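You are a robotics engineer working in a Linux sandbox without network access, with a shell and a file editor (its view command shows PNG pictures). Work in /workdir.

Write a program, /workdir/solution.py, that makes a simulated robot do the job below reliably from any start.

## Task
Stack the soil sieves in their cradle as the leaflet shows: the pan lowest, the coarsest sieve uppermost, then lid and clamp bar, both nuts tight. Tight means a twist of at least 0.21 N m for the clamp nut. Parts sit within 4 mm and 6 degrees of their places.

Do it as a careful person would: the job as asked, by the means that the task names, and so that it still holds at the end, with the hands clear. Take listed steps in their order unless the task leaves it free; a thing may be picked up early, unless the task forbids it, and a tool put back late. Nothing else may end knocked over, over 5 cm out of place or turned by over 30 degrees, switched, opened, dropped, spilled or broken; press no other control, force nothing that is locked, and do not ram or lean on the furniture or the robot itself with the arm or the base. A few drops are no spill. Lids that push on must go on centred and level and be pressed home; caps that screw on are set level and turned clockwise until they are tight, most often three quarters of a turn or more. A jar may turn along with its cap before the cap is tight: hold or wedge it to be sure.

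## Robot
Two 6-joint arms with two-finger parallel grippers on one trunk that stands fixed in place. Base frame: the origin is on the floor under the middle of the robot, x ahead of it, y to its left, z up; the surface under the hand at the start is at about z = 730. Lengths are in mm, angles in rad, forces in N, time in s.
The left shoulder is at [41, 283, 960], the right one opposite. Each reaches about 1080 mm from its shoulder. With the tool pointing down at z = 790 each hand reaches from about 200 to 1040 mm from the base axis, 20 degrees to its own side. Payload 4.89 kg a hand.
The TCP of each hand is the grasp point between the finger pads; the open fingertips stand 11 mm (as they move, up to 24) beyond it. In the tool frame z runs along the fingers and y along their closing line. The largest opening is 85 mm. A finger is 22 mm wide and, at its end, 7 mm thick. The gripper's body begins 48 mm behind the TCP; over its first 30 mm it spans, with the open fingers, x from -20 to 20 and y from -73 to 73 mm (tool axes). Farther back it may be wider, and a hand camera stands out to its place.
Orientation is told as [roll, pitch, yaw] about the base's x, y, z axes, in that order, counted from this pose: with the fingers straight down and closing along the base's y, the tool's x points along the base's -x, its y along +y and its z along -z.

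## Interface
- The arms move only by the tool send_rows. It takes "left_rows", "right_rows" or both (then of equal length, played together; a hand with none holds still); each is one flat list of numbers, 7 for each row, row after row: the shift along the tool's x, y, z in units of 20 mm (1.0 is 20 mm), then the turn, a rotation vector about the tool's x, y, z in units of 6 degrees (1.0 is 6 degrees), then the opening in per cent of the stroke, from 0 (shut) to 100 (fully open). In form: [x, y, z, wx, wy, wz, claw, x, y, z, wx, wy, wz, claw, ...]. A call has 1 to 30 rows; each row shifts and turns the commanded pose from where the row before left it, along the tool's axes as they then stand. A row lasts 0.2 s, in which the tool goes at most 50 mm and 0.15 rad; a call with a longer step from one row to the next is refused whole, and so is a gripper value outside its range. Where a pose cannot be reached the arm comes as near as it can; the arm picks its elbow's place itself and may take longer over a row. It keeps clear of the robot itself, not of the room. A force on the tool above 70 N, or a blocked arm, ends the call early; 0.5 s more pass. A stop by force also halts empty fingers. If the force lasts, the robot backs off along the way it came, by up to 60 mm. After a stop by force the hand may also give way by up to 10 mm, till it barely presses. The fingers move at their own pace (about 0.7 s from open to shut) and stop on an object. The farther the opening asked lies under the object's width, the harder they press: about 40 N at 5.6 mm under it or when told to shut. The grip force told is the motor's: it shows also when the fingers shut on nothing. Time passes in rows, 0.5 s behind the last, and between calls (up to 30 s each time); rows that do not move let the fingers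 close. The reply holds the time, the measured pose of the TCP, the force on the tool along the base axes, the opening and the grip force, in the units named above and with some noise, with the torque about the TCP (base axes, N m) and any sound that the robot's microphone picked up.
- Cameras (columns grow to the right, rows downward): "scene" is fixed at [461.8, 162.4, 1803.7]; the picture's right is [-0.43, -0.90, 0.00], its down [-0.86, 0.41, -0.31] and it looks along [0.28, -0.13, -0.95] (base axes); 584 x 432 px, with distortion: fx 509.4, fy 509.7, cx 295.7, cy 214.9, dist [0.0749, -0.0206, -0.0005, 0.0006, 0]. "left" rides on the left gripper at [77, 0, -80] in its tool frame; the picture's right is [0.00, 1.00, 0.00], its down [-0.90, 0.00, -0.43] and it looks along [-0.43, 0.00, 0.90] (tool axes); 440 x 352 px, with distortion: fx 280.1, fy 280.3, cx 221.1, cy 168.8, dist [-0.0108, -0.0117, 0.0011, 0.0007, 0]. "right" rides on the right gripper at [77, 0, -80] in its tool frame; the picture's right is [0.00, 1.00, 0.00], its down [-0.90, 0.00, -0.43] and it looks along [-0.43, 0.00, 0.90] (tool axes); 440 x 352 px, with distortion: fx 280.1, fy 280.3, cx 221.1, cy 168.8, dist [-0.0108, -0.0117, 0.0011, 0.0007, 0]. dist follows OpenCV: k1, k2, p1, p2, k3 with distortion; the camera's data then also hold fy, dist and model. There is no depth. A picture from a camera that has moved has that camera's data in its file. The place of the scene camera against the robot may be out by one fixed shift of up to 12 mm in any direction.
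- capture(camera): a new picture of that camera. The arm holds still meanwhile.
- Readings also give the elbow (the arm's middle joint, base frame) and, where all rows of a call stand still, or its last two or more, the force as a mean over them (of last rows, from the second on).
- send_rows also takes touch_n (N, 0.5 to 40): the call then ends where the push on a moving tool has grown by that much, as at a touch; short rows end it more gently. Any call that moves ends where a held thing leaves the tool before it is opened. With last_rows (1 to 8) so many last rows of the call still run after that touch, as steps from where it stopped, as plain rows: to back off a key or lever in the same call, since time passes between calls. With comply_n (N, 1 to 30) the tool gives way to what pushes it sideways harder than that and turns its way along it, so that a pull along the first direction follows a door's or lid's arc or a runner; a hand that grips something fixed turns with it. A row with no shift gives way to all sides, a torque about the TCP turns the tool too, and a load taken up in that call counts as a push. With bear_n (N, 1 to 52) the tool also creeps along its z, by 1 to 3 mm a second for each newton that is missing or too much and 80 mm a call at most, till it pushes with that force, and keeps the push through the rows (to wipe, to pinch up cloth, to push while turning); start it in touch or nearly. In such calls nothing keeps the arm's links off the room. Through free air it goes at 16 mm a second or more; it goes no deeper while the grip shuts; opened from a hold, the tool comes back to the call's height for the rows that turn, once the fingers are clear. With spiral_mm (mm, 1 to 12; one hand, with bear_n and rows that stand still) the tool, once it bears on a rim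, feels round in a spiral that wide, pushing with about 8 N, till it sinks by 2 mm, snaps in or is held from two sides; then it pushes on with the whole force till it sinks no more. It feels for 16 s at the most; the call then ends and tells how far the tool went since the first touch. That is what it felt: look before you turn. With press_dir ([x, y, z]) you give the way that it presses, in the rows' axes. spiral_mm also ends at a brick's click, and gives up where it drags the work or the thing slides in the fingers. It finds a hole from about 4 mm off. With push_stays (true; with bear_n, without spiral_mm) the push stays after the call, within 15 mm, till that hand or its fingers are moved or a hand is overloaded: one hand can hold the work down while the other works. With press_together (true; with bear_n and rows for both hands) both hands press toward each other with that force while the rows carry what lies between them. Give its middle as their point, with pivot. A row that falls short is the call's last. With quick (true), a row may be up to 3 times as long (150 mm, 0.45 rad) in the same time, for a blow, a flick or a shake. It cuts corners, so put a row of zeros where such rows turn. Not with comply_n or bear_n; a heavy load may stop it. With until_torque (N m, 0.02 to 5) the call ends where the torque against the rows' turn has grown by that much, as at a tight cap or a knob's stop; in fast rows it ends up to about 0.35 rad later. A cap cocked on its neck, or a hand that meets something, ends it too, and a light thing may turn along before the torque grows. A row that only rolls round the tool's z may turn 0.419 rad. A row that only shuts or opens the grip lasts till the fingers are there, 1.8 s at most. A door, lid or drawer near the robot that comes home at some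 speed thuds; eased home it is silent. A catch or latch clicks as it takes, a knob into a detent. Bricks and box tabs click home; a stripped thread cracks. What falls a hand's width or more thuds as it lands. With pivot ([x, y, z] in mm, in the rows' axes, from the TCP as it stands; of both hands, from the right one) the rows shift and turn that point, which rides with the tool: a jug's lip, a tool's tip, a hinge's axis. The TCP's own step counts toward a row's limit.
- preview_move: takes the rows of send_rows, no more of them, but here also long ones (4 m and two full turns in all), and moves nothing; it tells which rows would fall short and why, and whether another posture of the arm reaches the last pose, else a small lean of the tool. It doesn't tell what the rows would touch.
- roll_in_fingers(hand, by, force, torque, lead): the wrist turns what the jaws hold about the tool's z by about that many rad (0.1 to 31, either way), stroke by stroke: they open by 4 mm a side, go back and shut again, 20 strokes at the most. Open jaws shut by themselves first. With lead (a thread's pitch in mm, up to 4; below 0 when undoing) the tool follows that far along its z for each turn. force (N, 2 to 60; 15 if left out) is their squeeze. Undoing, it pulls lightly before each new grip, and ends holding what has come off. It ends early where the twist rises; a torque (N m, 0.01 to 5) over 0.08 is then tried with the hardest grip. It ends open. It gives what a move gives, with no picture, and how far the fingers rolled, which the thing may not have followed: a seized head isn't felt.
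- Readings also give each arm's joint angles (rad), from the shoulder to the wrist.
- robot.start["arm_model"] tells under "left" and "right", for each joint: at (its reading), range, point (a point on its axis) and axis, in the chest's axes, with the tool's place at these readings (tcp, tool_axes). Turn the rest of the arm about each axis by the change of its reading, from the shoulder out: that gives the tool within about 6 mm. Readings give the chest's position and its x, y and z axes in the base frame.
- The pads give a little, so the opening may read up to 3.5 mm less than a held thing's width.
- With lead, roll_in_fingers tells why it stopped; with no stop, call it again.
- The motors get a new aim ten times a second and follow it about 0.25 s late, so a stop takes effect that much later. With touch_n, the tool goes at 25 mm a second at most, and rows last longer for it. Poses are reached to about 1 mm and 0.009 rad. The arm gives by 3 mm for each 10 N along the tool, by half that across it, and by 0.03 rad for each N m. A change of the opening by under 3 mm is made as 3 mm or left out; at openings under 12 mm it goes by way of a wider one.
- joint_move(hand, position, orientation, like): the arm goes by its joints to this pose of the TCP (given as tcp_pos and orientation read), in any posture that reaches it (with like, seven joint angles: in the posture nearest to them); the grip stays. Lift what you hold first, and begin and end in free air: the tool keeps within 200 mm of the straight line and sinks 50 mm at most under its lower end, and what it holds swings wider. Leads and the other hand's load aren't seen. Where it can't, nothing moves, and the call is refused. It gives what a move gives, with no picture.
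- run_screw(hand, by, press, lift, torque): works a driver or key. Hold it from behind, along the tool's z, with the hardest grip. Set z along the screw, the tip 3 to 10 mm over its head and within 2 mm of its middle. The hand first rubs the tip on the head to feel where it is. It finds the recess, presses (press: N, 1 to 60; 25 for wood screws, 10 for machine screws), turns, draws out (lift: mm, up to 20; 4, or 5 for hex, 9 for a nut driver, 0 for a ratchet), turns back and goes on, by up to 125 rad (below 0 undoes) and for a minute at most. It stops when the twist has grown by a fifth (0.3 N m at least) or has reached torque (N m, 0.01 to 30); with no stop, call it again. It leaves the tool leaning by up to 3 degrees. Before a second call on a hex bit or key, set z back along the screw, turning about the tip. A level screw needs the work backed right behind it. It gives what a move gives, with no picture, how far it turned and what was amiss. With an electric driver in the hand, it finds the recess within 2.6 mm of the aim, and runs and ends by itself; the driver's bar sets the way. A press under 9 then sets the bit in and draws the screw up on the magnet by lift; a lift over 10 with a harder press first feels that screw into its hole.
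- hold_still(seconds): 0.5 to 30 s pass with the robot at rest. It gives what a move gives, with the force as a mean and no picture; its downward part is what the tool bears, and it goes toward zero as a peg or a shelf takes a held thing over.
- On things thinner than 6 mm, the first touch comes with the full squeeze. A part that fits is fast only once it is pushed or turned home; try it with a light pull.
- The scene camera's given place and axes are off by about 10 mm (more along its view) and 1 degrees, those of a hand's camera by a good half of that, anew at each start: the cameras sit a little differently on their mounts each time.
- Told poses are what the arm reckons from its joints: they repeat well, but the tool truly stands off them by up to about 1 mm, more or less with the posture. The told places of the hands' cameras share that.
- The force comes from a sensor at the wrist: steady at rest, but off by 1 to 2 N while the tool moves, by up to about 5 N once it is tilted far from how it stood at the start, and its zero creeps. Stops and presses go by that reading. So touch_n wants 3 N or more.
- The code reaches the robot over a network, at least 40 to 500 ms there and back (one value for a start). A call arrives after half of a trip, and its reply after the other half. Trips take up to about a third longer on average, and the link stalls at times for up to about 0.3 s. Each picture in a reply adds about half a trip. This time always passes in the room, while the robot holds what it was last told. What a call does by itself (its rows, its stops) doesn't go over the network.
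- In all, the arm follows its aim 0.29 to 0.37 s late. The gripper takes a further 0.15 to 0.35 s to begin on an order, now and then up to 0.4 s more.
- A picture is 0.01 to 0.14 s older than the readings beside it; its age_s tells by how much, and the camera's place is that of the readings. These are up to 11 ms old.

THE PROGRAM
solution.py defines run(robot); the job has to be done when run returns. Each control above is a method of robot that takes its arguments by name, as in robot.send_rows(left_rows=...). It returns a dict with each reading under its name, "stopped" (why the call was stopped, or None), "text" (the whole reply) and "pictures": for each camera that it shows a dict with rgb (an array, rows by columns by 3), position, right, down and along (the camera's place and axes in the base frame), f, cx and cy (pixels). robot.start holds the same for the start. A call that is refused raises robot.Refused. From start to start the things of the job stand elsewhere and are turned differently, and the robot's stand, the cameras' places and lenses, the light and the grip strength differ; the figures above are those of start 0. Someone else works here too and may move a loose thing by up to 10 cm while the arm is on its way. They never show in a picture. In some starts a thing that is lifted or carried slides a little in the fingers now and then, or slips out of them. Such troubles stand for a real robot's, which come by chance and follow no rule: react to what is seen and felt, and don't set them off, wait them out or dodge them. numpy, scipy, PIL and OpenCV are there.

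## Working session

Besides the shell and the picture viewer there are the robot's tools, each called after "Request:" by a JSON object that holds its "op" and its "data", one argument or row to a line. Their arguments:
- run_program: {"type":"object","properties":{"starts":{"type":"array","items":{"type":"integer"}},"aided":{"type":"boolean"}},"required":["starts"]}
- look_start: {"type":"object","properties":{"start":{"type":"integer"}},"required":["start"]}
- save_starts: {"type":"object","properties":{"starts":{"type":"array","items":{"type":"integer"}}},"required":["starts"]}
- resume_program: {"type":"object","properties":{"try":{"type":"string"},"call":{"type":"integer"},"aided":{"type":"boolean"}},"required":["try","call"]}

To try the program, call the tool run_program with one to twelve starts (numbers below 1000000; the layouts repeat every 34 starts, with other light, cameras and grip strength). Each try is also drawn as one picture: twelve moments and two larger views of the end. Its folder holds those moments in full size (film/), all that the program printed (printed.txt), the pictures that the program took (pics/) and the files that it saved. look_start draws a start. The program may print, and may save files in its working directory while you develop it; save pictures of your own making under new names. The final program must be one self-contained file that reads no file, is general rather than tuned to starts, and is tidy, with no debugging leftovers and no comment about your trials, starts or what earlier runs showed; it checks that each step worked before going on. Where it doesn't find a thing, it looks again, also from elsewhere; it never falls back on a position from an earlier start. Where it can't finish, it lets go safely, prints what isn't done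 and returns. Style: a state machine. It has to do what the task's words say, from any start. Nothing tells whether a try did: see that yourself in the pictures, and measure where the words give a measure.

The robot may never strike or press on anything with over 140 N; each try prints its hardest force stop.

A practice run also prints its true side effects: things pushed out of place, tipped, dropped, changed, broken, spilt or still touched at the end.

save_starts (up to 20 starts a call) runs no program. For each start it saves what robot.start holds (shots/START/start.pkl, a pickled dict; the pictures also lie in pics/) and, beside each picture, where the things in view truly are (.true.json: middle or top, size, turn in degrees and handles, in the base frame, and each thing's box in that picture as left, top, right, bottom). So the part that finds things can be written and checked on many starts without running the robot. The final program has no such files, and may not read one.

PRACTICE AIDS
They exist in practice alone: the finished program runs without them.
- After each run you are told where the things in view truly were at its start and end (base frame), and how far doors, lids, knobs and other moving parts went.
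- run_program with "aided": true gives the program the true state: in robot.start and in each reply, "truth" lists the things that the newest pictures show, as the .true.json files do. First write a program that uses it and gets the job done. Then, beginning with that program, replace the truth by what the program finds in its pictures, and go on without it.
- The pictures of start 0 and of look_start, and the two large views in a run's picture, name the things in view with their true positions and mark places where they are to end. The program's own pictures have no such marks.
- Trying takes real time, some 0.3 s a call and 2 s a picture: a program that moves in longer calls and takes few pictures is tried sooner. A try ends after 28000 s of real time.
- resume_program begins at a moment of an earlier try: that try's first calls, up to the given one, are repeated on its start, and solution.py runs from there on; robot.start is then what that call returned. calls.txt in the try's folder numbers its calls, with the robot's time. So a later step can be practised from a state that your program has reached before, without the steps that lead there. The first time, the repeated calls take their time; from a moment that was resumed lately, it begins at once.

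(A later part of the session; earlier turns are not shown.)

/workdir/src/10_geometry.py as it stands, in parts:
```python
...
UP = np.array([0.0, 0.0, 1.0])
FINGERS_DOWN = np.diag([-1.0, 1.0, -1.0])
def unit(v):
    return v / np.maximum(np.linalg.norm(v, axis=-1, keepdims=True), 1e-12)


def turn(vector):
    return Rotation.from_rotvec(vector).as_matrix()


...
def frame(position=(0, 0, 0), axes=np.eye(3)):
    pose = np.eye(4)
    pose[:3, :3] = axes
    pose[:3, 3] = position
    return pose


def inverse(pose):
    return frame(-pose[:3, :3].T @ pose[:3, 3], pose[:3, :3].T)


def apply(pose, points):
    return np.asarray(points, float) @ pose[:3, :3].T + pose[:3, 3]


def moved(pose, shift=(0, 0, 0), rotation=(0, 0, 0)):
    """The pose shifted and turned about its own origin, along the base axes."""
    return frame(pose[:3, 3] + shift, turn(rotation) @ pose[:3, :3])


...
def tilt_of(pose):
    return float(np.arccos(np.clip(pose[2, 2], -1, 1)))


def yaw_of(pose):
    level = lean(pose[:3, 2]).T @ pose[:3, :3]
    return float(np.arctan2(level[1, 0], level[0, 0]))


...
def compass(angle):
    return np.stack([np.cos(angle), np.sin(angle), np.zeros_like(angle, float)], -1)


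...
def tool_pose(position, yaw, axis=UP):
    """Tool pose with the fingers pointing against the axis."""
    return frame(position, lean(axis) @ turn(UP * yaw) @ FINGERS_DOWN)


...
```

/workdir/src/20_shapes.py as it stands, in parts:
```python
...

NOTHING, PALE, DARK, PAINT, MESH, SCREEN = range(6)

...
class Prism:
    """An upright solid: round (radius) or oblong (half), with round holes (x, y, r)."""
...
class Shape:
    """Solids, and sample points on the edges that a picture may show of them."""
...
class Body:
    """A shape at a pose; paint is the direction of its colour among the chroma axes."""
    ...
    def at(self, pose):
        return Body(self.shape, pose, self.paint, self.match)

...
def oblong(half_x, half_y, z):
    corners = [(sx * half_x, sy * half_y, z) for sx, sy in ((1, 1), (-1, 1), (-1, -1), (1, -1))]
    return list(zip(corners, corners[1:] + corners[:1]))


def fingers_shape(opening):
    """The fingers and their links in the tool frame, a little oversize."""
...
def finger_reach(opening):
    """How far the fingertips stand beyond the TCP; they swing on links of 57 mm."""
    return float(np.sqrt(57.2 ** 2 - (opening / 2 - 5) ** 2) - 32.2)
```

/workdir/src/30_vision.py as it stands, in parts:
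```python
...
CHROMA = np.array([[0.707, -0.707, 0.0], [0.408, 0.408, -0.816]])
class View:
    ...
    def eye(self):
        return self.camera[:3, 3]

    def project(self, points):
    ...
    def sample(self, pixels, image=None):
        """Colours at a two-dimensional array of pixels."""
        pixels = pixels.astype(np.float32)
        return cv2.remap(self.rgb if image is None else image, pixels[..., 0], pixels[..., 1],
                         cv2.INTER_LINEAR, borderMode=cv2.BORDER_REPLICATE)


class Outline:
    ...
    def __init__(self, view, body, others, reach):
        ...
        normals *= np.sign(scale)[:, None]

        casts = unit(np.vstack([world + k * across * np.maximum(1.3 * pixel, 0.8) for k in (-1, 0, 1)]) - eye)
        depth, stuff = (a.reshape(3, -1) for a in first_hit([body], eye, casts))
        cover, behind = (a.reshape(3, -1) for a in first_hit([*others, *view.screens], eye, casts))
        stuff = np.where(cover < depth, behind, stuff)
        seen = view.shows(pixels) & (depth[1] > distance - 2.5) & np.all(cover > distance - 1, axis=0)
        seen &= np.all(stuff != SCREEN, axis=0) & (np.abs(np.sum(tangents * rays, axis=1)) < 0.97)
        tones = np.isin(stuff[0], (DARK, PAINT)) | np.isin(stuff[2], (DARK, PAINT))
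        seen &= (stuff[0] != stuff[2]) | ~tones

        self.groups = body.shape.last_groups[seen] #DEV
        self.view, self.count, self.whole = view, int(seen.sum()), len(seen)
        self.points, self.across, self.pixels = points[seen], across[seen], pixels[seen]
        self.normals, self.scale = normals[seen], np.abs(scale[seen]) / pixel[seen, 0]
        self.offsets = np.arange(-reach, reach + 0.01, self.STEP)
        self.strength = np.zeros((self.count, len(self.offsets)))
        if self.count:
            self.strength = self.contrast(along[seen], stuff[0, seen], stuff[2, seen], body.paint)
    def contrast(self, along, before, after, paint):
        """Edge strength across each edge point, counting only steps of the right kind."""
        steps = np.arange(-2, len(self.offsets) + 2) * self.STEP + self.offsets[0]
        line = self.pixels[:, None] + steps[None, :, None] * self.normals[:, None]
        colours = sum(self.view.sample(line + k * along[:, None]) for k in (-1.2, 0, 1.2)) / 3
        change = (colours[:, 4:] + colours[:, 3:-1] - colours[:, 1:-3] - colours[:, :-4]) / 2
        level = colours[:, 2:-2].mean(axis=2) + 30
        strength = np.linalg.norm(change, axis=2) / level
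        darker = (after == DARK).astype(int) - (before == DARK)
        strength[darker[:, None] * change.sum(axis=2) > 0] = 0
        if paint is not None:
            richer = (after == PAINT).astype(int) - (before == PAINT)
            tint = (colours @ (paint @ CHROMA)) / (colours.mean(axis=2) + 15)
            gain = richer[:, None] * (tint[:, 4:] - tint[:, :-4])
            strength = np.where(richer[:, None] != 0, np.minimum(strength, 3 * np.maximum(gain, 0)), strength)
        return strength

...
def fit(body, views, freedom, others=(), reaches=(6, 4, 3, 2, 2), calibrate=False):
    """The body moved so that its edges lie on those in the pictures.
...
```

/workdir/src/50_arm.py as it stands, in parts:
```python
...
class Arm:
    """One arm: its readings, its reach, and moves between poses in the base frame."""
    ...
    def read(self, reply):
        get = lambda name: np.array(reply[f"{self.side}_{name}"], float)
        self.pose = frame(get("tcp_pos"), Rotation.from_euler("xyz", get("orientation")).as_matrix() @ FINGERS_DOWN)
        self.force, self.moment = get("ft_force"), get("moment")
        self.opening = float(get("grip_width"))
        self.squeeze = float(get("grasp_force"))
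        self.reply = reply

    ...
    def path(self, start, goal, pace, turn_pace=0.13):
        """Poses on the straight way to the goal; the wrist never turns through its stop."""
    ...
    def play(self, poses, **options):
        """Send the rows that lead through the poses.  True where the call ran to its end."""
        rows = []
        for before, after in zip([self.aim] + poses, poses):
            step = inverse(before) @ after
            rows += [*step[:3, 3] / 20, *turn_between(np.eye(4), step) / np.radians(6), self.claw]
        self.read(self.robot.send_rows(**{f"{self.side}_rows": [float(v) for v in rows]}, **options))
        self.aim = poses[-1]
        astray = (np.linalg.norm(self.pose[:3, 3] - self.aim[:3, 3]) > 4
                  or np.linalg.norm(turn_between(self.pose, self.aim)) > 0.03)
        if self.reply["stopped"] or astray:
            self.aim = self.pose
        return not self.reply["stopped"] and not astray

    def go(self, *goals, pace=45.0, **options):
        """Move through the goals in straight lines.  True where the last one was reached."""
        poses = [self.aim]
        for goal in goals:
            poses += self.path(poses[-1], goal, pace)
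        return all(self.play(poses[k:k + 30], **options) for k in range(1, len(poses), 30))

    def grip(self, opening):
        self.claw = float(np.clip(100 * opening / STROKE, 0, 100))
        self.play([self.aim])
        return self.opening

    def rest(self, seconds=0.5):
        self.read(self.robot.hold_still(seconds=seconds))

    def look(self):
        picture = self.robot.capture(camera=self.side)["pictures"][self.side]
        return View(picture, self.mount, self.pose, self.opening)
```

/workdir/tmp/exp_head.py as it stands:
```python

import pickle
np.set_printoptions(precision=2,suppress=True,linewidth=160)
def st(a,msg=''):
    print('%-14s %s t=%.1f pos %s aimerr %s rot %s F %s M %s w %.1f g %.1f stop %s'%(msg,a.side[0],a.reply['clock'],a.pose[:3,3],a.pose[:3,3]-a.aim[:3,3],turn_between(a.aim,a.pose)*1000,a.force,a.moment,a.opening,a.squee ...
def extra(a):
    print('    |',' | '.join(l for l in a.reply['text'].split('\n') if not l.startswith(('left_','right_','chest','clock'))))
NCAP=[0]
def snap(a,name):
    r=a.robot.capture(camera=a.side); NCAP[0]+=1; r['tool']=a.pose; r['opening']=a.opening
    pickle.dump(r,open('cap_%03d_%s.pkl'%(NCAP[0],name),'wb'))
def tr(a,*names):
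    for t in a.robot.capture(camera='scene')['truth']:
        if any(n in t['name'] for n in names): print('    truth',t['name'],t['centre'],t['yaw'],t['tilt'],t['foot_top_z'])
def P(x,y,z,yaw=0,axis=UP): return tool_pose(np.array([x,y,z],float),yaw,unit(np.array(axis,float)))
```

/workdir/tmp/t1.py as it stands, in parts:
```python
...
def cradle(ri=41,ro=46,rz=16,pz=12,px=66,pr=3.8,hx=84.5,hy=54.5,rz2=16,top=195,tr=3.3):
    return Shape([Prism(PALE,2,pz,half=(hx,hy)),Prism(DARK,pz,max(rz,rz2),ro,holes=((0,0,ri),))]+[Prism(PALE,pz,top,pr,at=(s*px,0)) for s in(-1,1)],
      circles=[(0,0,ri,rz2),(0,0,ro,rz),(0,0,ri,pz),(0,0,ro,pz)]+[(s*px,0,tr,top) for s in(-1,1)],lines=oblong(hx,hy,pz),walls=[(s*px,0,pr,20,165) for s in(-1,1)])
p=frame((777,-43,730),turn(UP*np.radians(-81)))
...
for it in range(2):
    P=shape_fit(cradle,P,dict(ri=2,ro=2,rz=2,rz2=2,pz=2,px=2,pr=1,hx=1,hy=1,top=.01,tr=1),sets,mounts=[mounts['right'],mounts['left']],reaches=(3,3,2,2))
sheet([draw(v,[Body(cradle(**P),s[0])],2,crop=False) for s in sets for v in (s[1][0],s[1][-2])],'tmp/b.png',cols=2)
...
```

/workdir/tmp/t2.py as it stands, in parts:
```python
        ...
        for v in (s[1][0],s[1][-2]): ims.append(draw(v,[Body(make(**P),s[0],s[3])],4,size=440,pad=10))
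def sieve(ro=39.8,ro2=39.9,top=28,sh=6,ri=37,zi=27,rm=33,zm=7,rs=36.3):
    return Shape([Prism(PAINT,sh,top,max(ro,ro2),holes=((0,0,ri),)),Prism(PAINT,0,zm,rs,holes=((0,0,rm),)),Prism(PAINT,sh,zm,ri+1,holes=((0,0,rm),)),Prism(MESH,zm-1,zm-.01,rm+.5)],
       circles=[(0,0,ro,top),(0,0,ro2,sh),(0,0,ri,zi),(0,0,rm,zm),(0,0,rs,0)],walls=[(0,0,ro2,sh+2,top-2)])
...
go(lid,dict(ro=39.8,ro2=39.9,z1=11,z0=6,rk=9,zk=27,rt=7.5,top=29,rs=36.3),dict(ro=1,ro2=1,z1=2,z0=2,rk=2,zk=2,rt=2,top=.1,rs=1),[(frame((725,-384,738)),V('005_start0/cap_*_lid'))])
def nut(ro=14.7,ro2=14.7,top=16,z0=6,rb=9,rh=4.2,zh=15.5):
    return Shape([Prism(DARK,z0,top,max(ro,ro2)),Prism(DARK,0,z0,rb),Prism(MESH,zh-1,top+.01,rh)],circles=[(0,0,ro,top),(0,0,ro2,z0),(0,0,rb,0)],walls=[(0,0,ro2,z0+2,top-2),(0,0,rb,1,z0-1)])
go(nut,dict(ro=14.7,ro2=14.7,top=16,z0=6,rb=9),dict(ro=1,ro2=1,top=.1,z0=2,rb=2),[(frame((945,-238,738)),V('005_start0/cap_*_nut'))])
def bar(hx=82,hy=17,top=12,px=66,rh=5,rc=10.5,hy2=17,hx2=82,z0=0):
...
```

```bash
cd /workdir && python3 - <<'E'
s=open('src/20_shapes.py').read()
s=s.replace("NOTHING, PALE, DARK, PAINT, MESH, SCREEN = range(6)","# What a surface looks like; the first four in order of their lightness.\nPIT, DARK, DIM, PALE, PAINT, MESH, SCREEN, NOTHING = range(8)")
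s+='''

POST_X, POST_RADIUS, POST_TOP, PLATE_TOP = 66.0, 4.0, 195.0, 12.0
POSTS = ((-POST_X, 0.0), (POST_X, 0.0))
SKIRT, PITCH = 6.0, 22.0
BAR_HOLES = ((-POST_X, 0, 4.4), (0, 0, 10.0), (POST_X, 0, 4.4))

CRADLE = Shape(
    [Prism(PALE, 2, PLATE_TOP, half=(85, 55)), Prism(DARK, PLATE_TOP, 17.7, 45.6, holes=((0, 0, 42.5),)),
     Prism(DARK, PLATE_TOP, 13.5, 45.6, holes=((0, 0, 41.3),))]
    + [Prism(PALE, PLATE_TOP, POST_TOP, POST_RADIUS, at=at) for at in POSTS],
    circles=[(0, 0, 45.6, 17.7), (0, 0, 45.6, PLATE_TOP), (0, 0, 41.3, 13.1), (0, 0, 42.5, 17.7)]
    + [(*at, 3.0, POST_TOP) for at in POSTS],
    lines=oblong(84.3, 54.2, PLATE_TOP),
    walls=[(*at, 3.8, 20, 190) for at in POSTS])
PAN = Shape(
    [Prism(PALE, 0, 22, 40, holes=((0, 0, 37),)), Prism(PALE, 0, 3.5, 38)],
    circles=[(0, 0, 39.9, 22), (0, 0, 40, 0), (0, 0, 37.1, 21), (0, 0, 37, 3.5)],
    walls=[(0, 0, 40, 2, 20)])
SIEVE = Shape(
    [Prism(PAINT, SKIRT, 28, 39.9, holes=((0, 0, 36.8),)), Prism(PAINT, 2, 7, 36.5, holes=((0, 0, 33.8),)),
     Prism(PAINT, SKIRT, 7, 38, holes=((0, 0, 33.8),)), Prism(MESH, 2, 2.4, 34), Prism(PAINT, 0, 2, 34.6)],
    circles=[(0, 0, 39.9, 28), (0, 0, 39.9, SKIRT), (0, 0, 36.8, 27), (0, 0, 33.8, 2.4), (0, 0, 34.6, 0)],
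    walls=[(0, 0, 39.9, 8, 26)])
LID = Shape(
    [Prism(PALE, SKIRT, 11, 39.9), Prism(PALE, 0, SKIRT, 35), Prism(PALE, 11, 27, 9), Prism(PALE, 27, 29, 7)],
    circles=[(0, 0, 39.9, 11), (0, 0, 39.9, SKIRT), (0, 0, 9, 11), (0, 0, 9, 27), (0, 0, 7, 29)],
    walls=[(0, 0, 9, 13, 26)])
BAR = Shape(
    [Prism(PALE, 0, 12, half=(82, 17), holes=BAR_HOLES)],
    circles=[(*hole, 12) for hole in BAR_HOLES],
    lines=oblong(82, 17, 12) + oblong(82, 17, 0))
NUT = Shape(
    [Prism(DARK, 6, 15.9, 15), Prism(DIM, 15.9, 16, 15), Prism(PIT, 16, 16.1, 4.3), Prism(DARK, 0, 6, 8.5)],
    circles=[(0, 0, 15, 16), (0, 0, 15, 6), (0, 0, 4.3, 16), (0, 0, 8.5, 0)],
    walls=[(0, 0, 15, 8, 14), (0, 0, 8.5, 1, 5)])
'''
open('src/20_shapes.py','w').write(s)
s=open('src/30_vision.py').read()
s=s.replace("""        tones = np.isin(stuff[0], (DARK, PAINT)) | np.isin(stuff[2], (DARK, PAINT))
        seen &= (stuff[0] != stuff[2]) | ~tones
""","""        seen &= (stuff[0] != stuff[2]) | (stuff[0] == PALE)
""")
s=s.replace("""        level = colours[:, 2:-2].mean(axis=2) + 30
        strength = np.linalg.norm(change, axis=2) / level
        darker = (after == DARK).astype(int) - (before == DARK)
        strength[darker[:, None] * change.sum(axis=2) > 0] = 0
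""","""        strength = np.linalg.norm(change, axis=2) / (colours.mean(axis=(1, 2))[:, None] + 30)
        lighter = np.minimum(after, PALE) - np.minimum(before, PALE)
        strength[lighter[:, None] * change.sum(axis=2) < 0] = 0
""")
s=s.replace("""            strength = np.where(richer[:, None] != 0, np.minimum(strength, 3 * np.maximum(gain, 0)), strength)
""","""            strength *= np.where(richer[:, None] != 0, np.clip(gain / 0.015, 0, 1), 1)
""")
open('src/30_vision.py','w').write(s)
s=open('tmp/t2.py').read()
s=s.replace("""def nut(ro=14.7,ro2=14.7,top=16,z0=6,rb=9,rh=4.2,zh=15.5):
    return Shape([Prism(DARK,z0,top,max(ro,ro2)),Prism(DARK,0,z0,rb),Prism(MESH,zh-1,top+.01,rh)],circles=[(0,0,ro,top),(0,0,ro2,z0),(0,0,rb,0)],""","""def nut(ro=14.7,ro2=14.7,top=16,z0=6,rb=9,rh=4.2,zh=15.5):
    return Shape([Prism(DARK,z0,top-.1,max(ro,ro2)),Prism(DIM,top-.1,top,max(ro,ro2)),Prism(DARK,0,z0,rb),Prism(PIT,top,top+.1,rh)],circles=[(0,0,ro,top),(0,0,ro2,z0),(0,0,rb,0),(0,0,rh,zh)],""").replace("z0=6,rb=9),dict(ro=1,ro2=1,top=.1,z0=2,rb=2)","z0=6,rb=9,rh=4.2,zh=15.5),dict(ro=1,ro2=1,top=.1,z0=2,rb=2,rh=1,zh=1)")
s=s.replace("rm=33,zm=7","rm=33.8,zm=2.4").replace("Prism(PAINT,0,zm,rs,holes=((0,0,rm),)),Prism(PAINT,sh,zm,ri+1","Prism(PAINT,0,7,rs,holes=((0,0,rm),)),Prism(PAINT,sh,7,ri+1")
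open('tmp/t2.py','w').write(s)
s=open('tmp/t1.py').read()
s=s.replace("rz2=16","rz2=13.5").replace("rz=16","rz=17.5").replace("""    return Shape([Prism(PALE,2,pz,half=(hx,hy)),Prism(DARK,pz,max(rz,rz2),ro,holes=((0,0,ri),))]""","""    return Shape([Prism(PALE,2,pz,half=(hx,hy)),Prism(DARK,pz,rz,ro,holes=((0,0,rt),)),Prism(DARK,pz,rz2,ro,holes=((0,0,ri),))]""").replace("(0,0,ri,pz),","(0,0,ri,pz),(0,0,rt,rz),").replace("tr=3.3","tr=3.3,rt=43").replace("top=.01,tr=1","top=.01,tr=1,rt=1")
open('tmp/t1.py','w').write(s)
E
python3 tmp/t1.py; python3 tmp/t2.py
```

```text
[776.17 -42.48 730.  ] tilt 0.0 yaw -81.4 0.8284739799056362
[776.16 -43.12 729.96] tilt 0.0 yaw -81.4 0.8146516878581815
ri=41.57(0.08), ro=45.91(0.05), rz=17.67(0.18), rz2=12.39(0.20), pz=12.09(0.16), px=65.94(0.07), pr=3.81(0.02), hx=84.01(0.08), hy=53.70(0.06), top=195.00(0.01), tr=2.90(0.03), rt=40.30(0.05)
    [776.26 -42.46 730.  ] tilt 0.0 yaw -81.4 match 0.90
    [776.27 -43.1  729.96] tilt 0.0 yaw -81.4 match 0.85
    mount [-3.475 -3.637 -2.712] [ 4.432 -1.729 -1.612]
    mount [ 2.353 -0.434 -9.467] [-3.053  3.307  3.196]
ri=42.21(0.14), ro=45.90(0.05), rz=17.78(0.17), rz2=11.95(0.22), pz=11.83(0.16), px=65.93(0.07), pr=3.82(0.02), hx=84.07(0.08), hy=53.74(0.06), top=195.00(0.01), tr=2.90(0.03), rt=40.37(0.05)
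    [776.25 -42.46 730.  ] tilt 0.0 yaw -81.4 match 0.90
    [776.27 -43.09 729.96] tilt 0.0 yaw -81.4 match 0.85
    mount [-3.487 -3.573 -2.688] [ 4.809 -1.673 -1.728]
    mount [ 2.381 -0.366 -9.48 ] [-2.81   3.212  3.354]
ro=39.79(0.04), ro2=39.81(0.05), top=28.07(0.09), sh=6.05(0.16), ri=37.02(0.10), zi=27.09(0.24), rm=33.68(0.07), zm=2.53(0.18), rs=34.70(0.30)
    [ 705.32 -237.59  737.77] tilt 0.2 yaw 0.0 match 0.91
    [683.28 249.8  737.9 ] tilt 0.2 yaw 0.0 match 0.64
    [ 819.81 -227.81  737.57] tilt 0.4 yaw 0.0 match 0.85
ro=40.00(0.05), ro2=39.97(0.08), top=21.85(0.09), ri=37.12(0.05), zi=21.14(0.14), zf=3.59(0.24), rf=37.21(0.09)
    [846.35 351.3  737.96] tilt 0.1 yaw 0.0 match 0.83
ro=39.67(0.05), ro2=39.58(0.09), z1=10.89(0.13), z0=6.13(0.17), rk=8.94(0.04), zk=26.97(0.15), rt=6.96(0.06), top=28.99(0.10), rs=34.59(0.22)
    [ 724.77 -383.36  737.84] tilt 0.0 yaw 0.0 match 0.84
ro=14.74(0.06), ro2=15.35(0.08), top=15.99(0.10), z0=5.74(0.25), rb=9.22(0.35), rh=4.64(0.06), zh=15.41(0.19)
    [ 944.43 -237.13  737.37] tilt 0.1 yaw 0.0 match 0.82
hx=82.23(0.10), hy=17.26(0.04), top=12.01(0.10), px=66.11(0.09), rh=5.04(0.05), rc=10.63(0.06), hy2=16.96(0.14), hx2=82.00(1.00), z0=-0.36(0.20)
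    [930.6  269.98 744.6 ] tilt 0.2 yaw -94.1 match 0.78
```

```bash
cd /workdir && python3 - <<'E'
s=open('src/20_shapes.py').read()
i=s.index('BAR_HOLES =')
s=s[:i]+'''BAR_HOLES = ((-POST_X, 0, 5.0), (0, 0, 10.6), (POST_X, 0, 5.0))

CRADLE = Shape(
    [Prism(PALE, 2, PLATE_TOP, half=(85, 55)), Prism(DARK, PLATE_TOP, 17.7, 45.9, holes=((0, 0, 41),))]
    + [Prism(PALE, PLATE_TOP, POST_TOP, POST_RADIUS, at=at) for at in POSTS],
    circles=[(0, 0, 45.9, 17.7), (0, 0, 45.9, PLATE_TOP), (0, 0, 40.4, 17.7), (0, 0, 41.7, PLATE_TOP)]
    + [(*at, 2.9, POST_TOP) for at in POSTS],
    lines=oblong(84.1, 53.8, PLATE_TOP),
    walls=[(*at, 3.85, 20, 190) for at in POSTS])
PAN = Shape(
    [Prism(PALE, 0, 22, 40, holes=((0, 0, 37),)), Prism(PALE, 0, 3.5, 38)],
    circles=[(0, 0, 40, 21.9), (0, 0, 40, 0), (0, 0, 37.1, 21.1), (0, 0, 37.1, 3.5)],
    walls=[(0, 0, 40, 2, 20)])
SIEVE = Shape(
    [Prism(PAINT, SKIRT, 28, 39.8, holes=((0, 0, 37),)), Prism(PAINT, 2, 7, 36.5, holes=((0, 0, 33.7),)),
     Prism(PAINT, SKIRT, 7, 38, holes=((0, 0, 33.7),)), Prism(MESH, 2, 2.4, 34), Prism(PAINT, 0, 2, 34.7)],
    circles=[(0, 0, 39.8, 27.9), (0, 0, 39.8, SKIRT), (0, 0, 37, 27), (0, 0, 33.7, 2.4), (0, 0, 34.7, 0)],
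    walls=[(0, 0, 39.9, 8, 26)])
LID = Shape(
    [Prism(PALE, SKIRT, 11, 39.7), Prism(PALE, 0, SKIRT, 35), Prism(PALE, 11, 27, 9), Prism(PALE, 27, 29, 7)],
    circles=[(0, 0, 39.7, 10.9), (0, 0, 39.7, SKIRT), (0, 0, 9, 11), (0, 0, 9, 27), (0, 0, 7, 29)],
    walls=[(0, 0, 9, 13, 26)])
BAR = Shape(
    [Prism(PALE, 0, 12, half=(82, 17), holes=BAR_HOLES)],
    circles=[(*hole, 12) for hole in BAR_HOLES],
    lines=oblong(82.1, 17.1, 12) + oblong(82, 17, 0))
NUT = Shape(
    [Prism(DARK, 5.8, 15.9, 15), Prism(DIM, 15.9, 16, 15), Prism(PIT, 16, 16.1, 4.6), Prism(DARK, 0, 5.8, 9)],
    circles=[(0, 0, 14.7, 15.9), (0, 0, 15.1, 5.8), (0, 0, 4.6, 15.4), (0, 0, 9, 0)],
    walls=[(0, 0, 15.1, 8, 14), (0, 0, 9, 1, 5)])
'''
open('src/20_shapes.py','w').write(s)
s=open('src/50_arm.py').read()
a=s.index("        self.aim = poses[-1]\n"); b=s.index("    def go(")
s=s[:a]+'''        self.aim = poses[-1]
        if "is now the measured one" in self.reply["text"]:
            self.aim = self.pose
        elif self.reply["stopped"]:
            self.aim = self.nearest_on([first] + poses)
        return self.aim is poses[-1]

    def nearest_on(self, poses):
        """Where on these rows the tool has come to stand."""
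        fine = [p for a, b in zip(poses, poses[1:]) for p in [a] + self.path(a, b, 0.2, 0.002)]
        return min(fine, key=lambda p: np.linalg.norm(p[:3, 3] - self.pose[:3, 3])
                   + 50 * np.linalg.norm(p[:3, :3] - self.pose[:3, :3]))

'''+s[b:]
s=s.replace("        rows = []\n        for before, after in zip([self.aim] + poses, poses):","        first, rows = self.aim, []\n        for before, after in zip([first] + poses, poses):")
open('src/50_arm.py','w').write(s)
E
cat >> tmp/exp_head.py <<'E'
def paint_of(v,pose):
    px=v.project(apply(pose,38.5*compass(np.linspace(0,6.28,40))+UP*27.5))
    c=np.median(v.sample(px[None])[0],0); return unit(CHROMA@c)
def show(p): return '%s tilt %.1f yaw %.1f'%(np.round(p[:3,3],2),np.degrees(tilt_of(p)),np.degrees(yaw_of(p)))
def arms0(robot):
    L,R=Arm(robot,'left'),Arm(robot,'right')
    R.mount[:]=frame([-3.487,-3.573,-2.688],turn(np.array([4.809,-1.673,-1.728])/1000))
    L.mount[:]=frame([2.381,-0.366,-9.48],turn(np.array([-2.81,3.212,3.354])/1000))
    for a in (L,R): a.claw=a.opening/85*100 if a.opening>84 or a.squeeze<5 else 0
    return L,R
def measure(a,shape,pose,h,tilted=False,yaws=(0,1.0)):
    c=apply(pose,UP*h); vs=[]
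    for y in yaws:
        a.go(tool_pose(c+UP*65+compass(np.array(y))*0,y)); vs.append(a.look())
    pt=paint_of(vs[0],pose) if shape is SIEVE else None
    best=None
    for t in ([0] if not tilted else np.arange(6)*1.047):
        p=frame(c,turn(compass(np.array(t*1.))*np.radians(tilted))@pose[:3,:3])@frame(-UP*h)
        b=fit(Body(shape,p,pt),vs,(5,5,5,.2,.2,1e-4 if shape is not BAR else .05),reaches=(12,8,6,4,3,2,2))
        if best is None or b.match>best.match: best=b
    print('measured',show(best.pose),'%.2f'%best.match)
    return best
E
cat > tmp/e3.py <<'E'
def run(robot):
    L,R=arms0(robot)
    T={t['name'].replace(' soil sieve',''):t for t in robot.start['truth']}
    CR={L:np.array([776.27,-43.09,730]),R:np.array([776.25,-42.46,730])}; cy=np.radians(-81.4)
    park={L:P(560,380,1000),R:P(560,-400,1000)}
    L.go(park[L]);R.go(park[R])
    seq=[('sieve pan',L,PAN,11,12,(0,0)),('yellow',R,SIEVE,14,28,(0,0)),('blue',L,SIEVE,14,50,(1,0)),('red',R,SIEVE,14,72,(0,0)),('green',L,SIEVE,14,94,(0,1.5)),('orange',R,SIEVE,14,116,(2,0)),('purple',L,SIEVE,14,138,(0,0)),('sieve lid',R,LID,14.5,160,(0,0)),('clamp bar',L,BAR,6,171,(0,0))]
    for name,a,shape,h,z,off in seq:
        t=T[name]; print('=====',name)
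        pose=frame(np.array(t['centre'])-UP*h,turn(UP*np.radians(t['yaw'])) if shape is BAR else np.eye(3))
        a.go(P(*t['centre'][:2],900))
        b=measure(a,shape,pose,h,t['tilt'],(0,1.0 if a is R else -1.0))
        tip={PAN:9,SIEVE:10,LID:14,BAR:1}[shape]; w={PAN:80,SIEVE:80,LID:18,BAR:34}[shape]
        op=min(85,w+20); a.grip(op)
        yaw=0 if shape is not BAR else np.radians(t['yaw'])
        g=tool_pose(apply(b.pose,UP*(tip+finger_reach(w))),yaw if shape is not BAR else yaw_of(b.pose),b.pose[:3,2])
        a.go(g@frame((0,0,-35))); 
        a.go(g,pace=5,touch_n=4); st(a,'down'); snap(a,name[-4:]+'_at')
        a.grip(0); st(a,'shut'); extra(a)
        held=inverse(a.pose)@b.pose
        a.go(moved(a.aim,UP*40),pace=10); a.rest(); st(a,'lifted')
        v=a.look(); v.screens=[Body(fingers_shape(a.opening),a.pose)]; snap(a,name[-4:]+'_held')
        hb=fit(b.at(a.pose@held),[v],(2,2,2,.05,.05,1e-4 if shape is not BAR else .02))
        h2=inverse(a.pose)@hb.pose
        F=frame(axes=FINGERS_DOWN)
        print('held',show(F@held),'->',show(F@h2),'%.2f'%hb.match)
        ty=cy+np.pi/4 if shape is not BAR else cy
        seat=CR[a]+UP*z+np.r_[off,0]
        g=tool_pose(np.zeros(3),ty); g[:3,3]=seat-g[:3,:3]@np.array([h2[0,3],h2[1,3],held[2,3]])
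        hi=g.copy(); hi[2,3]=max(975,g[2,3]+50)
        up=a.aim.copy(); up[2,3]=hi[2,3]
        a.go(up,hi,pace=30); st(a,'over'); snap(a,name[-4:]+'_over')
        a.go(moved(g,UP*(14 if shape is not BAR else 34)),pace=25); st(a,'above'); snap(a,name[-4:]+'_above')
        a.go(moved(g,-UP*3),pace=2,touch_n=4); st(a,'touch'); print('   over seat',a.pose[:3,3]-g[:3,3]); extra(a)
        a.rest(); st(a,'rest')
        a.play([a.aim]*8,bear_n=8); st(a,'bear');  print('   over seat',a.pose[:3,3]-g[:3,3]); extra(a)
        snap(a,name[-4:]+'_set')
        a.grip(op); st(a,'open')
        up=a.aim.copy(); up[2,3]=hi[2,3]
        a.go(up,pace=25); st(a,'up'); snap(a,name[-4:]+'_after'); tr(a,name,'cradle')
        a.grip(85)
        a.go(park[a])
E
tmp/mk.sh tmp/e3.py
```

```text
(no output)
```

Request:
{"op": "run_program", "data": {
  "starts": [0],
  "aided": true
}}

```text
start 0: the program ran to its end; ended at 322 s after 254 calls; force stops 1, the hardest at 70 N; side effects: none; picture: runs/008_start0/film.png
truly, at the start (base frame, mm): sieve cradle middle [777.0, -43.0, 827.0], turned -81.0 degrees; sieve pan middle [847.0, 352.0, 749.0], turned -67.0 degrees; yellow soil sieve middle [706.0, -238.0, 752.0], turned -76.0 degrees; blue soil sieve middle [814.0, 190.0, 752.0], turned 5.0 degrees; red soil sieve middle [951.0, -406.0, 750.0], turned 134.0 degrees; green soil sieve middle [641.0, 376.0, 750.0], turned -49.0 degrees; orange soil sieve middle [820.0, -228.0, 752.0], turned -93.0 degrees; purple soil sieve middle [684.0, 250.0, 752.0], turned -91.0 degrees; sieve lid middle [725.0, -384.0, 752.0], turned 106.0 degrees; clamp bar middle [931.0, 270.0, 751.0], turned -94.0 degrees; clamp nut middle [945.0, -238.0, 746.0], turned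 154.0 degrees; clamp nut middle [969.0, -324.0, 742.0], turned -122.0 degrees; clamp board middle [805.0, -288.0, 734.0], turned -85.0 degrees; sieve board middle [795.0, 282.0, 737.0], turned -94.0 degrees
truly, at the end (base frame, mm): sieve cradle middle [777.0, -43.0, 827.0], turned -81.0 degrees; sieve pan middle [778.0, -43.0, 753.0], turned -104.0 degrees; yellow soil sieve middle [778.0, -44.0, 772.0], turned -113.0 degrees; blue soil sieve middle [778.0, -44.0, 794.0], turned -31.0 degrees; red soil sieve middle [948.0, -390.0, 752.0], turned 136.0 degrees; green soil sieve middle [778.0, -45.0, 816.0], turned -85.0 degrees; orange soil sieve middle [820.0, -228.0, 752.0], turned -93.0 degrees; purple soil sieve middle [778.0, -44.0, 838.0], turned -128.0 degrees; sieve lid middle [725.0, -384.0, 752.0], turned 106.0 degrees; clamp bar middle [952.0, 269.0, 744.0], turned -94.0 degrees; clamp nut middle [945.0, -238.0, 746.0], turned 154.0 degrees; clamp nut middle [970.0, -323.0, 742.0], turned -124.0 degrees; sieve board middle [795.0, 282.0, 737.0], turned -94.0 degrees; clamp board middle [805.0, -288.0, 734.0], turned -85.0 degrees
.0]
    truth sieve lid [725.0, -384.0, 752.0] 106.0 0 [738.0, 767.0]
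===== clamp bar
measured [930.63 270.3  744.82] tilt 0.8 yaw -94.3 0.81
down           l t=295.4 pos [930.6 268.9 758.3] aimerr [  0.26  -1.61 -11.24] rot [-5.22  1.74  4.02] F [-0.8  0.2  1.8] M [-0.06 -0.11  0.  ] w 54.2 g 0.3 stop stopped in row 5 (left hand): the force on the tool changed by as much as was asked; the commanded pose now lies on the row's line, as far along as the tool got
shut           l t=297.7 pos [930.  268.8 761.3] aimerr [-0.34 -1.71 -8.24] rot [-3.07  3.6  -1.99] F [-2.6  0.7  5.6] M [-0.07 -0.03 -0.02] w 33.9 g 40.1 stop None
    | left joints allow a turn about the tool's z of: [1.396, -4.538]
lifted         l t=300.1 pos [930.5 268.9 780.6] aimerr [0.4 0.3 0.4] rot [0.3  3.99 0.96] F [-1.6 -0.1  3.4] M [ 0.03 -0.07 -0.01] w 0.0 g 32.1 stop None
held [ -1.72   0.36 -16.47] tilt 0.3 yaw 0.1 -> [ -1.08   0.06 -16.99] tilt 0.4 yaw 0.2 0.18
over           l t=304.9 pos [776.6 -44.5 974.1] aimerr [ 0.23 -0.34 -0.9 ] rot [ 2.28 -1.67  3.7 ] F [-1.2  0.7  0.3] M [-0.1  -0.17  0.  ] w 0.0 g 32.1 stop None
above          l t=305.9 pos [776.6 -44.4 950.6] aimerr [ 0.23 -0.24 -0.87] rot [1.98 0.3  1.7 ] F [-1.1  0.   0.5] M [-0.03 -0.16 -0.01] w 0.0 g 32.0 stop None
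touch          l t=310.5 pos [776.4 -44.1 914.5] aimerr [0.03 0.06 0.03] rot [1.98 0.3  1.7 ] F [-1.4  0.1  0.6] M [-0.01 -0.21  0.02] w 0.0 g 32.3 stop None
   over seat [ 0.03  0.06 -2.97]
    | left joints allow a turn about the tool's z of: [1.92, -4.014] | stops so far: 1, the hardest at 70 N
rest           l t=311.6 pos [776.4 -44.1 914.7] aimerr [0.03 0.06 0.23] rot [1.98 0.3  1.7 ] F [-0.8  0.2  0.5] M [-0.02 -0.12  0.02] w 0.0 g 32.0 stop None
bear           l t=313.9 pos [776.4 -44.2 888.9] aimerr [  0.03  -0.04 -25.57] rot [1.98 0.3  1.7 ] F [-0.8  0.2  0.2] M [-0.02 -0.11 -0.01] w 0.0 g 32.6 stop None
   over seat [  0.03  -0.04 -28.57]
    | left joints allow a turn about the tool's z of: [1.92, -4.014] | stops so far: 1, the hardest at 70 N
open           l t=315.9 pos [776.4 -44.3 889. ] aimerr [  0.03  -0.14 -25.47] rot [1.98 0.3  1.7 ] F [-1.   0.4  0.6] M [-0.05 -0.13 -0.02] w 53.5 g 0.1 stop None
up             l t=317.3 pos [776.8 -44.2 949.2] aimerr [  0.43  -0.04 -25.8 ] rot [1.98 0.3  1.7 ] F [-1.1  0.2 -0.5] M [-0.05 -0.16 -0.02] w 53.5 g 0.0 stop None
    truth sieve cradle [777.0, -43.0, 827.0] -81.0 0 [730.0, 925.0]
    truth clamp bar [952.0, 269.0, 744.0] -94.0 30 [730.0, 757.0]
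```

```bash
cd /workdir; cut -c1-215 runs/008_start0/printed.txt | grep -v "joints allow" | head -92
```

```text
===== sieve pan
measured [846.17 351.07 738.07] tilt 0.2 yaw 0.0 0.79
down           l t=16.3 pos [846.7 351.  760.2] aimerr [ 0.54 -0.14  0.09] rot [1.14 0.77 2.  ] F [-0.3 -0.3  0.7] M [ 0.03 -0.07  0.02] w 85.0 g 0.1 stop None
shut           l t=18.6 pos [846.7 351.  760.5] aimerr [ 0.54 -0.14  0.39] rot [1.14 0.77 2.  ] F [-0.8  0.2  0.6] M [-0.04 -0.12  0.02] w 80.1 g 39.2 stop None
lifted         l t=21.2 pos [846.6 350.8 799.7] aimerr [ 0.44 -0.34 -0.41] rot [1.14 0.77 2.  ] F [-0.2 -0.1 -1. ] M [-0.01 -0.04  0.  ] w 80.1 g 39.7 stop None
held [ -0.53   0.12 -22.43] tilt 0.1 yaw -0.1 -> [ -0.31   0.12 -23.09] tilt 0.3 yaw -0.1 0.55
over           l t=27.1 pos [776.4 -42.5 975.1] aimerr [-0.05  0.87  0.1 ] rot [-3.39 -1.22 -1.7 ] F [-0.3  0.3 -0.4] M [-0.02 -0.06 -0.01] w 80.1 g 39.2 stop None
above          l t=30.4 pos [776.6 -43.8 778.4] aimerr [ 0.15 -0.43 -0.03] rot [-3.39 -1.22 -1.7 ] F [-0.2  0.1 -0.2] M [-0.03 -0.05  0.01] w 80.1 g 39.6 stop None
touch          l t=33.1 pos [776.7 -43.8 764.4] aimerr [ 0.25 -0.43 -0.06] rot [-3.39 -1.22 -1.7 ] F [-0.7 -0.2  1.6] M [ 0.02 -0.07  0.  ] w 80.1 g 39.6 stop stopped in row 9 (left hand): the force on the tool chan
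   over seat [ 0.25 -0.43 -0.03]
rest           l t=34.2 pos [776.7 -43.8 764.4] aimerr [ 0.25 -0.43 -0.06] rot [-3.39 -1.22 -1.7 ] F [-0.2 -0.2  0.3] M [-0.01  0.    0.01] w 80.1 g 40.0 stop None
bear           l t=36.5 pos [777.5 -44.1 764.3] aimerr [ 1.05 -0.73 -0.16] rot [-5.77 -4.44 -1.71] F [0.  1.4 6.9] M [-0.12 -0.12  0.02] w 80.1 g 39.7 stop None
   over seat [ 1.05 -0.73 -0.13]
open           l t=38.4 pos [777.5 -44.1 764.3] aimerr [ 1.05 -0.73 -0.16] rot [-5.17 -3.64 -1.71] F [-0.6 -0.2  0.4] M [ 0.01 -0.07 -0.02] w 85.0 g 0.0 stop None
up             l t=40.9 pos [776.6 -43.2 971. ] aimerr [ 0.15  0.17 -4.  ] rot [-5.17 -3.64 -1.71] F [-0.6  0.4 -0.3] M [-0.09 -0.11 -0.03] w 85.0 g 0.2 stop None
    truth sieve cradle [777.0, -43.0, 827.0] -81.0 0 [730.0, 925.0]
    truth sieve pan [777.0, -44.0, 753.0] -104.0 0 [742.0, 764.0]
===== yellow
measured [ 705.21 -237.6   737.51] tilt 0.2 yaw 0.0 0.92
down           r t=56.3 pos [ 704.7 -237.3  760. ] aimerr [-0.59  0.3  -0.55] rot [ 2.07 -1.45 -0.01] F [-0.1 -0.1  0. ] M [0.03 0.01 0.  ] w 85.0 g 0.1 stop None
shut           r t=58.4 pos [ 704.8 -237.2  760.4] aimerr [-0.49  0.4  -0.15] rot [ 2.07 -1.45 -0.01] F [-0.2 -0.3  0.3] M [ 0.07 -0.01  0.  ] w 79.1 g 39.0 stop None
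lifted         r t=61.0 pos [ 704.3 -237.1  800.1] aimerr [-0.99  0.5  -0.45] rot [ 2.07 -1.45 -0.01] F [ 0.1 -0.4 -1. ] M [ 0.07  0.03 -0.01] w 79.1 g 39.7 stop None
held [  0.45  -0.44 -22.89] tilt 0.1 yaw -0.0 -> [  0.47  -0.31 -22.41] tilt 0.2 yaw -0.0 0.88
over           r t=65.4 pos [775.7 -42.8 974.5] aimerr [-0.36 -0.87 -0.5 ] rot [1.36 5.21 0.3 ] F [-0.3 -0.4 -0.8] M [ 0.07 -0.02  0.  ] w 79.1 g 39.7 stop None
above          r t=68.8 pos [775.1 -42.1 794.8] aimerr [-0.96 -0.17 -0.09] rot [0.17 3.6  2.3 ] F [-0.4 -0.2 -0.3] M [ 0.06 -0.05  0.02] w 79.1 g 39.5 stop None
touch          r t=71.6 pos [775.6 -41.3 780.3] aimerr [-0.46  0.63 -0.05] rot [1.99 1.02 1.3 ] F [-0.2 -0.3  0.3] M [ 0.06 -0.08  0.02] w 78.8 g 39.5 stop stopped in row 9 (right hand): the force on the tool change
   over seat [-0.46  0.63 -0.59]
rest           r t=72.7 pos [775.6 -41.3 780.3] aimerr [-0.46  0.63 -0.05] rot [1.19 1.61 1.3 ] F [-0.4 -0.2  0.3] M [ 0.05 -0.03  0.02] w 78.8 g 39.5 stop None
bear           r t=75.0 pos [775.8 -41.3 780.3] aimerr [-0.26  0.63 -0.05] rot [1.99 1.02 1.3 ] F [-0.6  1.3  8.3] M [ 0.   -0.09  0.01] w 78.8 g 39.8 stop None
   over seat [-0.26  0.63 -0.59]
open           r t=76.8 pos [775.7 -41.3 780.2] aimerr [-0.36  0.63 -0.15] rot [1.99 1.02 1.3 ] F [-0.1 -0.2 -0.1] M [ 0.03 -0.01  0.02] w 85.0 g 0.0 stop None
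up             r t=79.1 pos [775.1 -41.8 970.3] aimerr [-0.96  0.13 -4.7 ] rot [1.99 1.02 1.3 ] F [-0.4 -0.1 -0.3] M [ 0.02 -0.03  0.  ] w 85.0 g 0.1 stop None
    truth sieve cradle [777.0, -43.0, 827.0] -81.0 0 [730.0, 925.0]
    truth yellow soil sieve [777.0, -42.0, 772.0] -113.0 0 [758.0, 786.0]
===== blue
measured [813.14 189.28 737.96] tilt 0.1 yaw -0.0 0.73
down           l t=94.6 pos [813.8 188.  757.4] aimerr [ 0.62 -1.24 -3.6 ] rot [-3.64 -1.46 -2.  ] F [-0.1 -0.1  0.3] M [-0.01 -0.04  0.01] w 85.0 g 0.0 stop None
shut           l t=96.7 pos [813.8 187.9 757.8] aimerr [ 0.62 -1.34 -3.2 ] rot [-3.64 -1.46 -2.  ] F [-0.3  0.2  0.4] M [-0.03 -0.03  0.  ] w 79.4 g 39.3 stop None
lifted         l t=99.3 pos [813.8 188.1 797.7] aimerr [ 0.62 -1.14 -3.3 ] rot [-3.64 -1.46 -2.  ] F [ 0.1  0.1 -1. ] M [-0.09  0.02 -0.04] w 79.4 g 39.8 stop None
held [ -0.66   1.41 -19.84] tilt 0.2 yaw 0.1 -> [ -0.14   0.02 -20.18] tilt 0.4 yaw 0.1 0.88
over           l t=103.1 pos [778.  -44.  970.7] aimerr [ 0.63 -0.82 -4.3 ] rot [-1.18 -1.61  3.3 ] F [0.  0.3 0.1] M [-0.07 -0.01  0.  ] w 79.4 g 39.7 stop None
above          l t=105.3 pos [778.4 -44.3 810.2] aimerr [ 1.03 -1.12 -3.64] rot [-2.37 -3.23  5.3 ] F [ 0.   0.2 -0.1] M [-0.03 -0.01  0.  ] w 79.4 g 39.0 stop None
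touch          l t=107.7 pos [778.1 -44.3 800. ] aimerr [ 0.73 -1.12 -0.05] rot [-1.18 -1.61  5.3 ] F [ 0.3 -0.1  0.9] M [0.   0.02 0.  ] w 79.4 g 39.4 stop stopped in row 9 (left hand): the force on the tool change
   over seat [ 0.73 -1.12  0.16]
rest           l t=108.8 pos [778.  -44.3 800. ] aimerr [ 0.63 -1.12 -0.05] rot [-2.37 -3.23  5.3 ] F [-0.4  0.2  0.9] M [-0.03 -0.06 -0.01] w 79.4 g 40.0 stop None
bear           l t=111.1 pos [778.1 -44.4 799.9] aimerr [ 0.73 -1.22 -0.15] rot [-2.8  -0.43  5.3 ] F [-1.2  0.7  7.6] M [ 0.    0.12 -0.02] w 79.4 g 39.4 stop None
   over seat [ 0.73 -1.22  0.06]
open           l t=112.9 pos [778.  -44.4 799.9] aimerr [ 0.63 -1.22 -0.15] rot [-2.8  -0.43  5.3 ] F [-0.3  0.1  0.3] M [-0.03 -0.06  0.  ] w 85.0 g 0.1 stop None
up             l t=115.2 pos [778.1 -44.4 971. ] aimerr [ 0.73 -1.22 -4.  ] rot [-2.8  -0.43  5.3 ] F [-0.1  0.1 -0.2] M [-0.01 -0.05 -0.01] w 85.0 g 0.1 stop None
    truth sieve cradle [777.0, -43.0, 827.0] -81.0 0 [730.0, 925.0]
    truth blue soil sieve [778.0, -44.0, 794.0] -31.0 0 [780.0, 808.0]
===== red
measured [ 950.23 -403.18  735.96] tilt 10.7 yaw -0.1 0.85
down           r t=131.2 pos [ 950.2 -408.7  754.4] aimerr [-0.55 -1.25 -4.2 ] rot [-3.25  3.2  -2.05] F [ 0.  -0.1 -0.6] M [0.05 0.01 0.02] w 85.0 g 0.0 stop None
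shut           r t=133.5 pos [ 950.2 -409.1  754.5] aimerr [-0.55 -1.65 -4.1 ] rot [-3.25  2.2  -2.05] F [ 0.6 -0.4  1.2] M [0.07 0.04 0.02] w 80.1 g 39.3 stop None
lifted         r t=136.1 pos [ 950.1 -408.9  793.9] aimerr [-0.65 -1.45 -4.7 ] rot [-3.25  3.2  -2.05] F [-0.2  0.1 -1.2] M [0.02 0.01 0.  ] w 80.1 g 39.9 stop None
held [  0.49   2.44 -19.3 ] tilt 0.2 yaw 0.0 -> [  0.31  -0.23 -19.03] tilt 0.8 yaw 0.0 0.94
over           r t=138.4 pos [ 948.2 -408.8  950.1] aimerr [ 172.07 -366.71  -24.9 ] rot [181.23 -41.34 632.96] F [ 0.3  0.4 -1.3] M [-0.01  0.05  0.02] w 80.1 g 39.4 stop None
above          r t=140.4 pos [ 945.9 -383.   813. ] aimerr [ 169.77 -340.91  -22.3 ] rot [181.83 -39.5  631.77] F [ 0.3  0.5 -0.9] M [-0.06  0.07  0.03] w 80.1 g 39.6 stop None
touch          r t=143.1 pos [ 946.  -380.5  796.4] aimerr [ 169.87 -338.41  -21.9 ] rot [181.83 -39.5  631.77] F [ 0.1  0.5 -0.9] M [-0.04  0.02  0.04] w 80.1 g 39.4 stop None
   over seat [ 169.87 -338.41  -24.9 ]
rest           r t=144.1 pos [ 946.  -380.5  796.4] aimerr [ 169.87 -338.41  -21.9 ] rot [181.83 -39.5  631.77] F [ 0.3  0.5 -1. ] M [-0.03  0.05  0.04] w 80.1 g 39.2 stop None
bear           r t=146.4 pos [ 945.5 -374.5  767.8] aimerr [ 169.37 -332.41  -50.5 ] rot [182.46 -37.57 631.59] F [ 0.2  0.3 -0.9] M [-0.02  0.05  0.04] w 80.1 g 39.6 stop None
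   over seat [ 169.37 -332.41  -53.5 ]
open           r t=147.9 pos [ 945.4 -374.5  767.7] aimerr [ 169.27 -332.41  -50.6 ] rot [181.83 -39.5  631.77] F [ 0.   0.3 -0.7] M [-0.01  0.04  0.04] w 85.0 g 0.0 stop None
up             r t=150.0 pos [ 947.6 -403.6  921.6] aimerr [ 171.47 -361.51  -53.4 ] rot [181.83 -39.5  631.77] F [ 0.2  0.5 -1. ] M [-0.03  0.05  0.01] w 85.0 g 0.1 stop None
    truth sieve cradle [777.0, -43.0, 827.0] -81.0 0 [730.0, 925.0]
    truth red soil sieve [947.0, -373.0, 752.0] 134.0 1 [738.0, 766.0]
===== green
measured [643.1  376.06 736.28] tilt 10.2 yaw -1.0 0.75
down           l t=163.6 pos [639.4 375.1 754.6] aimerr [ 0.38 -1.23 -4.36] rot [-4.71  1.88  0.07] F [-0.5  0.3  0.5] M [-0.07 -0.07  0.  ] w 85.0 g 0.0 stop None
shut           l t=165.7 pos [639.2 375.2 755. ] aimerr [ 0.18 -1.13 -3.96] rot [-4.71  1.88  0.07] F [-0.6  0.1  0.7] M [-0.02 -0.08  0.02] w 79.4 g 39.6 stop None
lifted         l t=168.2 pos [639.6 375.1 794.5] aimerr [ 0.58 -1.23 -4.46] rot [-4.71  1.88  0.07] F [-0.4 -0.5 -0.9] M [ 0.03 -0.08 -0.02] w 79.4 g 39.1 stop None
held [  0.56   1.17 -19.09] tilt 0.3 yaw -1.0 -> [ -0.03   0.38 -18.92] tilt 2.4 yaw -1.4 0.68
over           l t=173.4 pos [776.9 -43.3 970.7] aimerr [ 0.83 -1.38 -4.3 ] rot [1.19 1.61 1.3 ] F [-0.5  0.2 -0.7] M [-0.05 -0.08 -0.04] w 79.4 g 39.6 stop None
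above          l t=175.2 pos [777.  -43.6 853.3] aimerr [ 0.93 -1.68 -3.79] rot [0.  0.  1.3] F [-0.6  0.3  0.4] M [-0.05 -0.11  0.02] w 79.4 g 39.0 stop None
touch          l t=177.8 pos [777.2 -43.8 835.4] aimerr [ 1.13 -1.88 -4.69] rot [1.19 1.61 1.3 ] F [-0.3  0.2  0.6] M [-0.07 -0.04  0.  ] w 79.4 g 39.3 stop None
   over seat [ 1.13 -1.88 -7.69]
rest           l t=178.9 pos [777.2 -43.8 835.6] aimerr [ 1.13 -1.88 -4.49] rot [0.  0.  1.3] F [-0.7 -0.4  0.3] M [ 0.03 -0.08  0.01] w 79.4 g 39.3 stop None
bear           l t=181.2 pos [777.1 -43.9 820.5] aimerr [  1.03  -1.98 -19.59] rot [-1.44  4.79  1.31] F [-1.3  0.5  7.4] M [ 0.01  0.17 -0.02] w 79.4 g 38.7 stop None
   over seat [  1.03  -1.98 -22.59]
open           l t=183.5 pos [777.  -43.9 820.5] aimerr [  0.93  -1.98 -19.59] rot [-1.44  4.79  1.31] F [-0.4 -0.2  0.4] M [-0.01 -0.07 -0.01] w 85.0 g 0.1 stop None
up             l t=185.4 pos [776.9 -44.  951.7] aimerr [  0.83  -2.08 -23.3 ] rot [-2.42  1.78  1.3 ] F [-0.5 -0.6 -0.7] M [ 0.07 -0.09  0.  ] w 85.0 g 0.1 stop None
    truth sieve cradle [777.0, -43.0, 827.0] -81.0 0 [730.0, 925.0]
    truth green soil sieve [778.0, -44.0, 816.0] -85.0 0 [802.0, 830.0]
===== orange
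measured [ 819.8  -227.38  739.32] tilt 4.4 yaw -0.0 0.07
down           r t=199.6 pos [ 953.2 -455.8  775.1] aimerr [ 133.96 -230.11   12.8 ] rot [187.02  -2.07 125.58] F [ 0.   0.3 -0.3] M [-0.01  0.01  0.03] w 85.0 g 0.0 stop None
shut           r t=201.4 pos [ 952.8 -455.7  775.5] aimerr [ 133.56 -230.01   13.2 ] rot [187.02  -2.07 125.58] F [-0.1  0.6 -0.6] M [-0.04  0.01  0.01] w 0.0 g 32.6 stop None
lifted         r t=204.0 pos [ 952.2 -463.4  814.7] aimerr [ 132.96 -237.71   12.4 ] rot [187.02  -2.07 125.58] F [-0.1  0.2 -1. ] M [ 0.01 -0.01  0.  ] w 0.0 g 32.1 stop None
held [-105.76  237.53  -59.34] tilt 10.9 yaw -6.9 -> [-105.76  237.53  -59.34] tilt 10.9 yaw -6.9 0.00
over           r t=206.2 pos [ 951.5 -491.3  964.8] aimerr [ 229.07 -194.89  -10.2 ] rot [ 99.14 -73.8  755.89] F [-0.3  0.5 -0.3] M [-0.05 -0.04  0.  ] w 0.0 g 31.9 stop None
```

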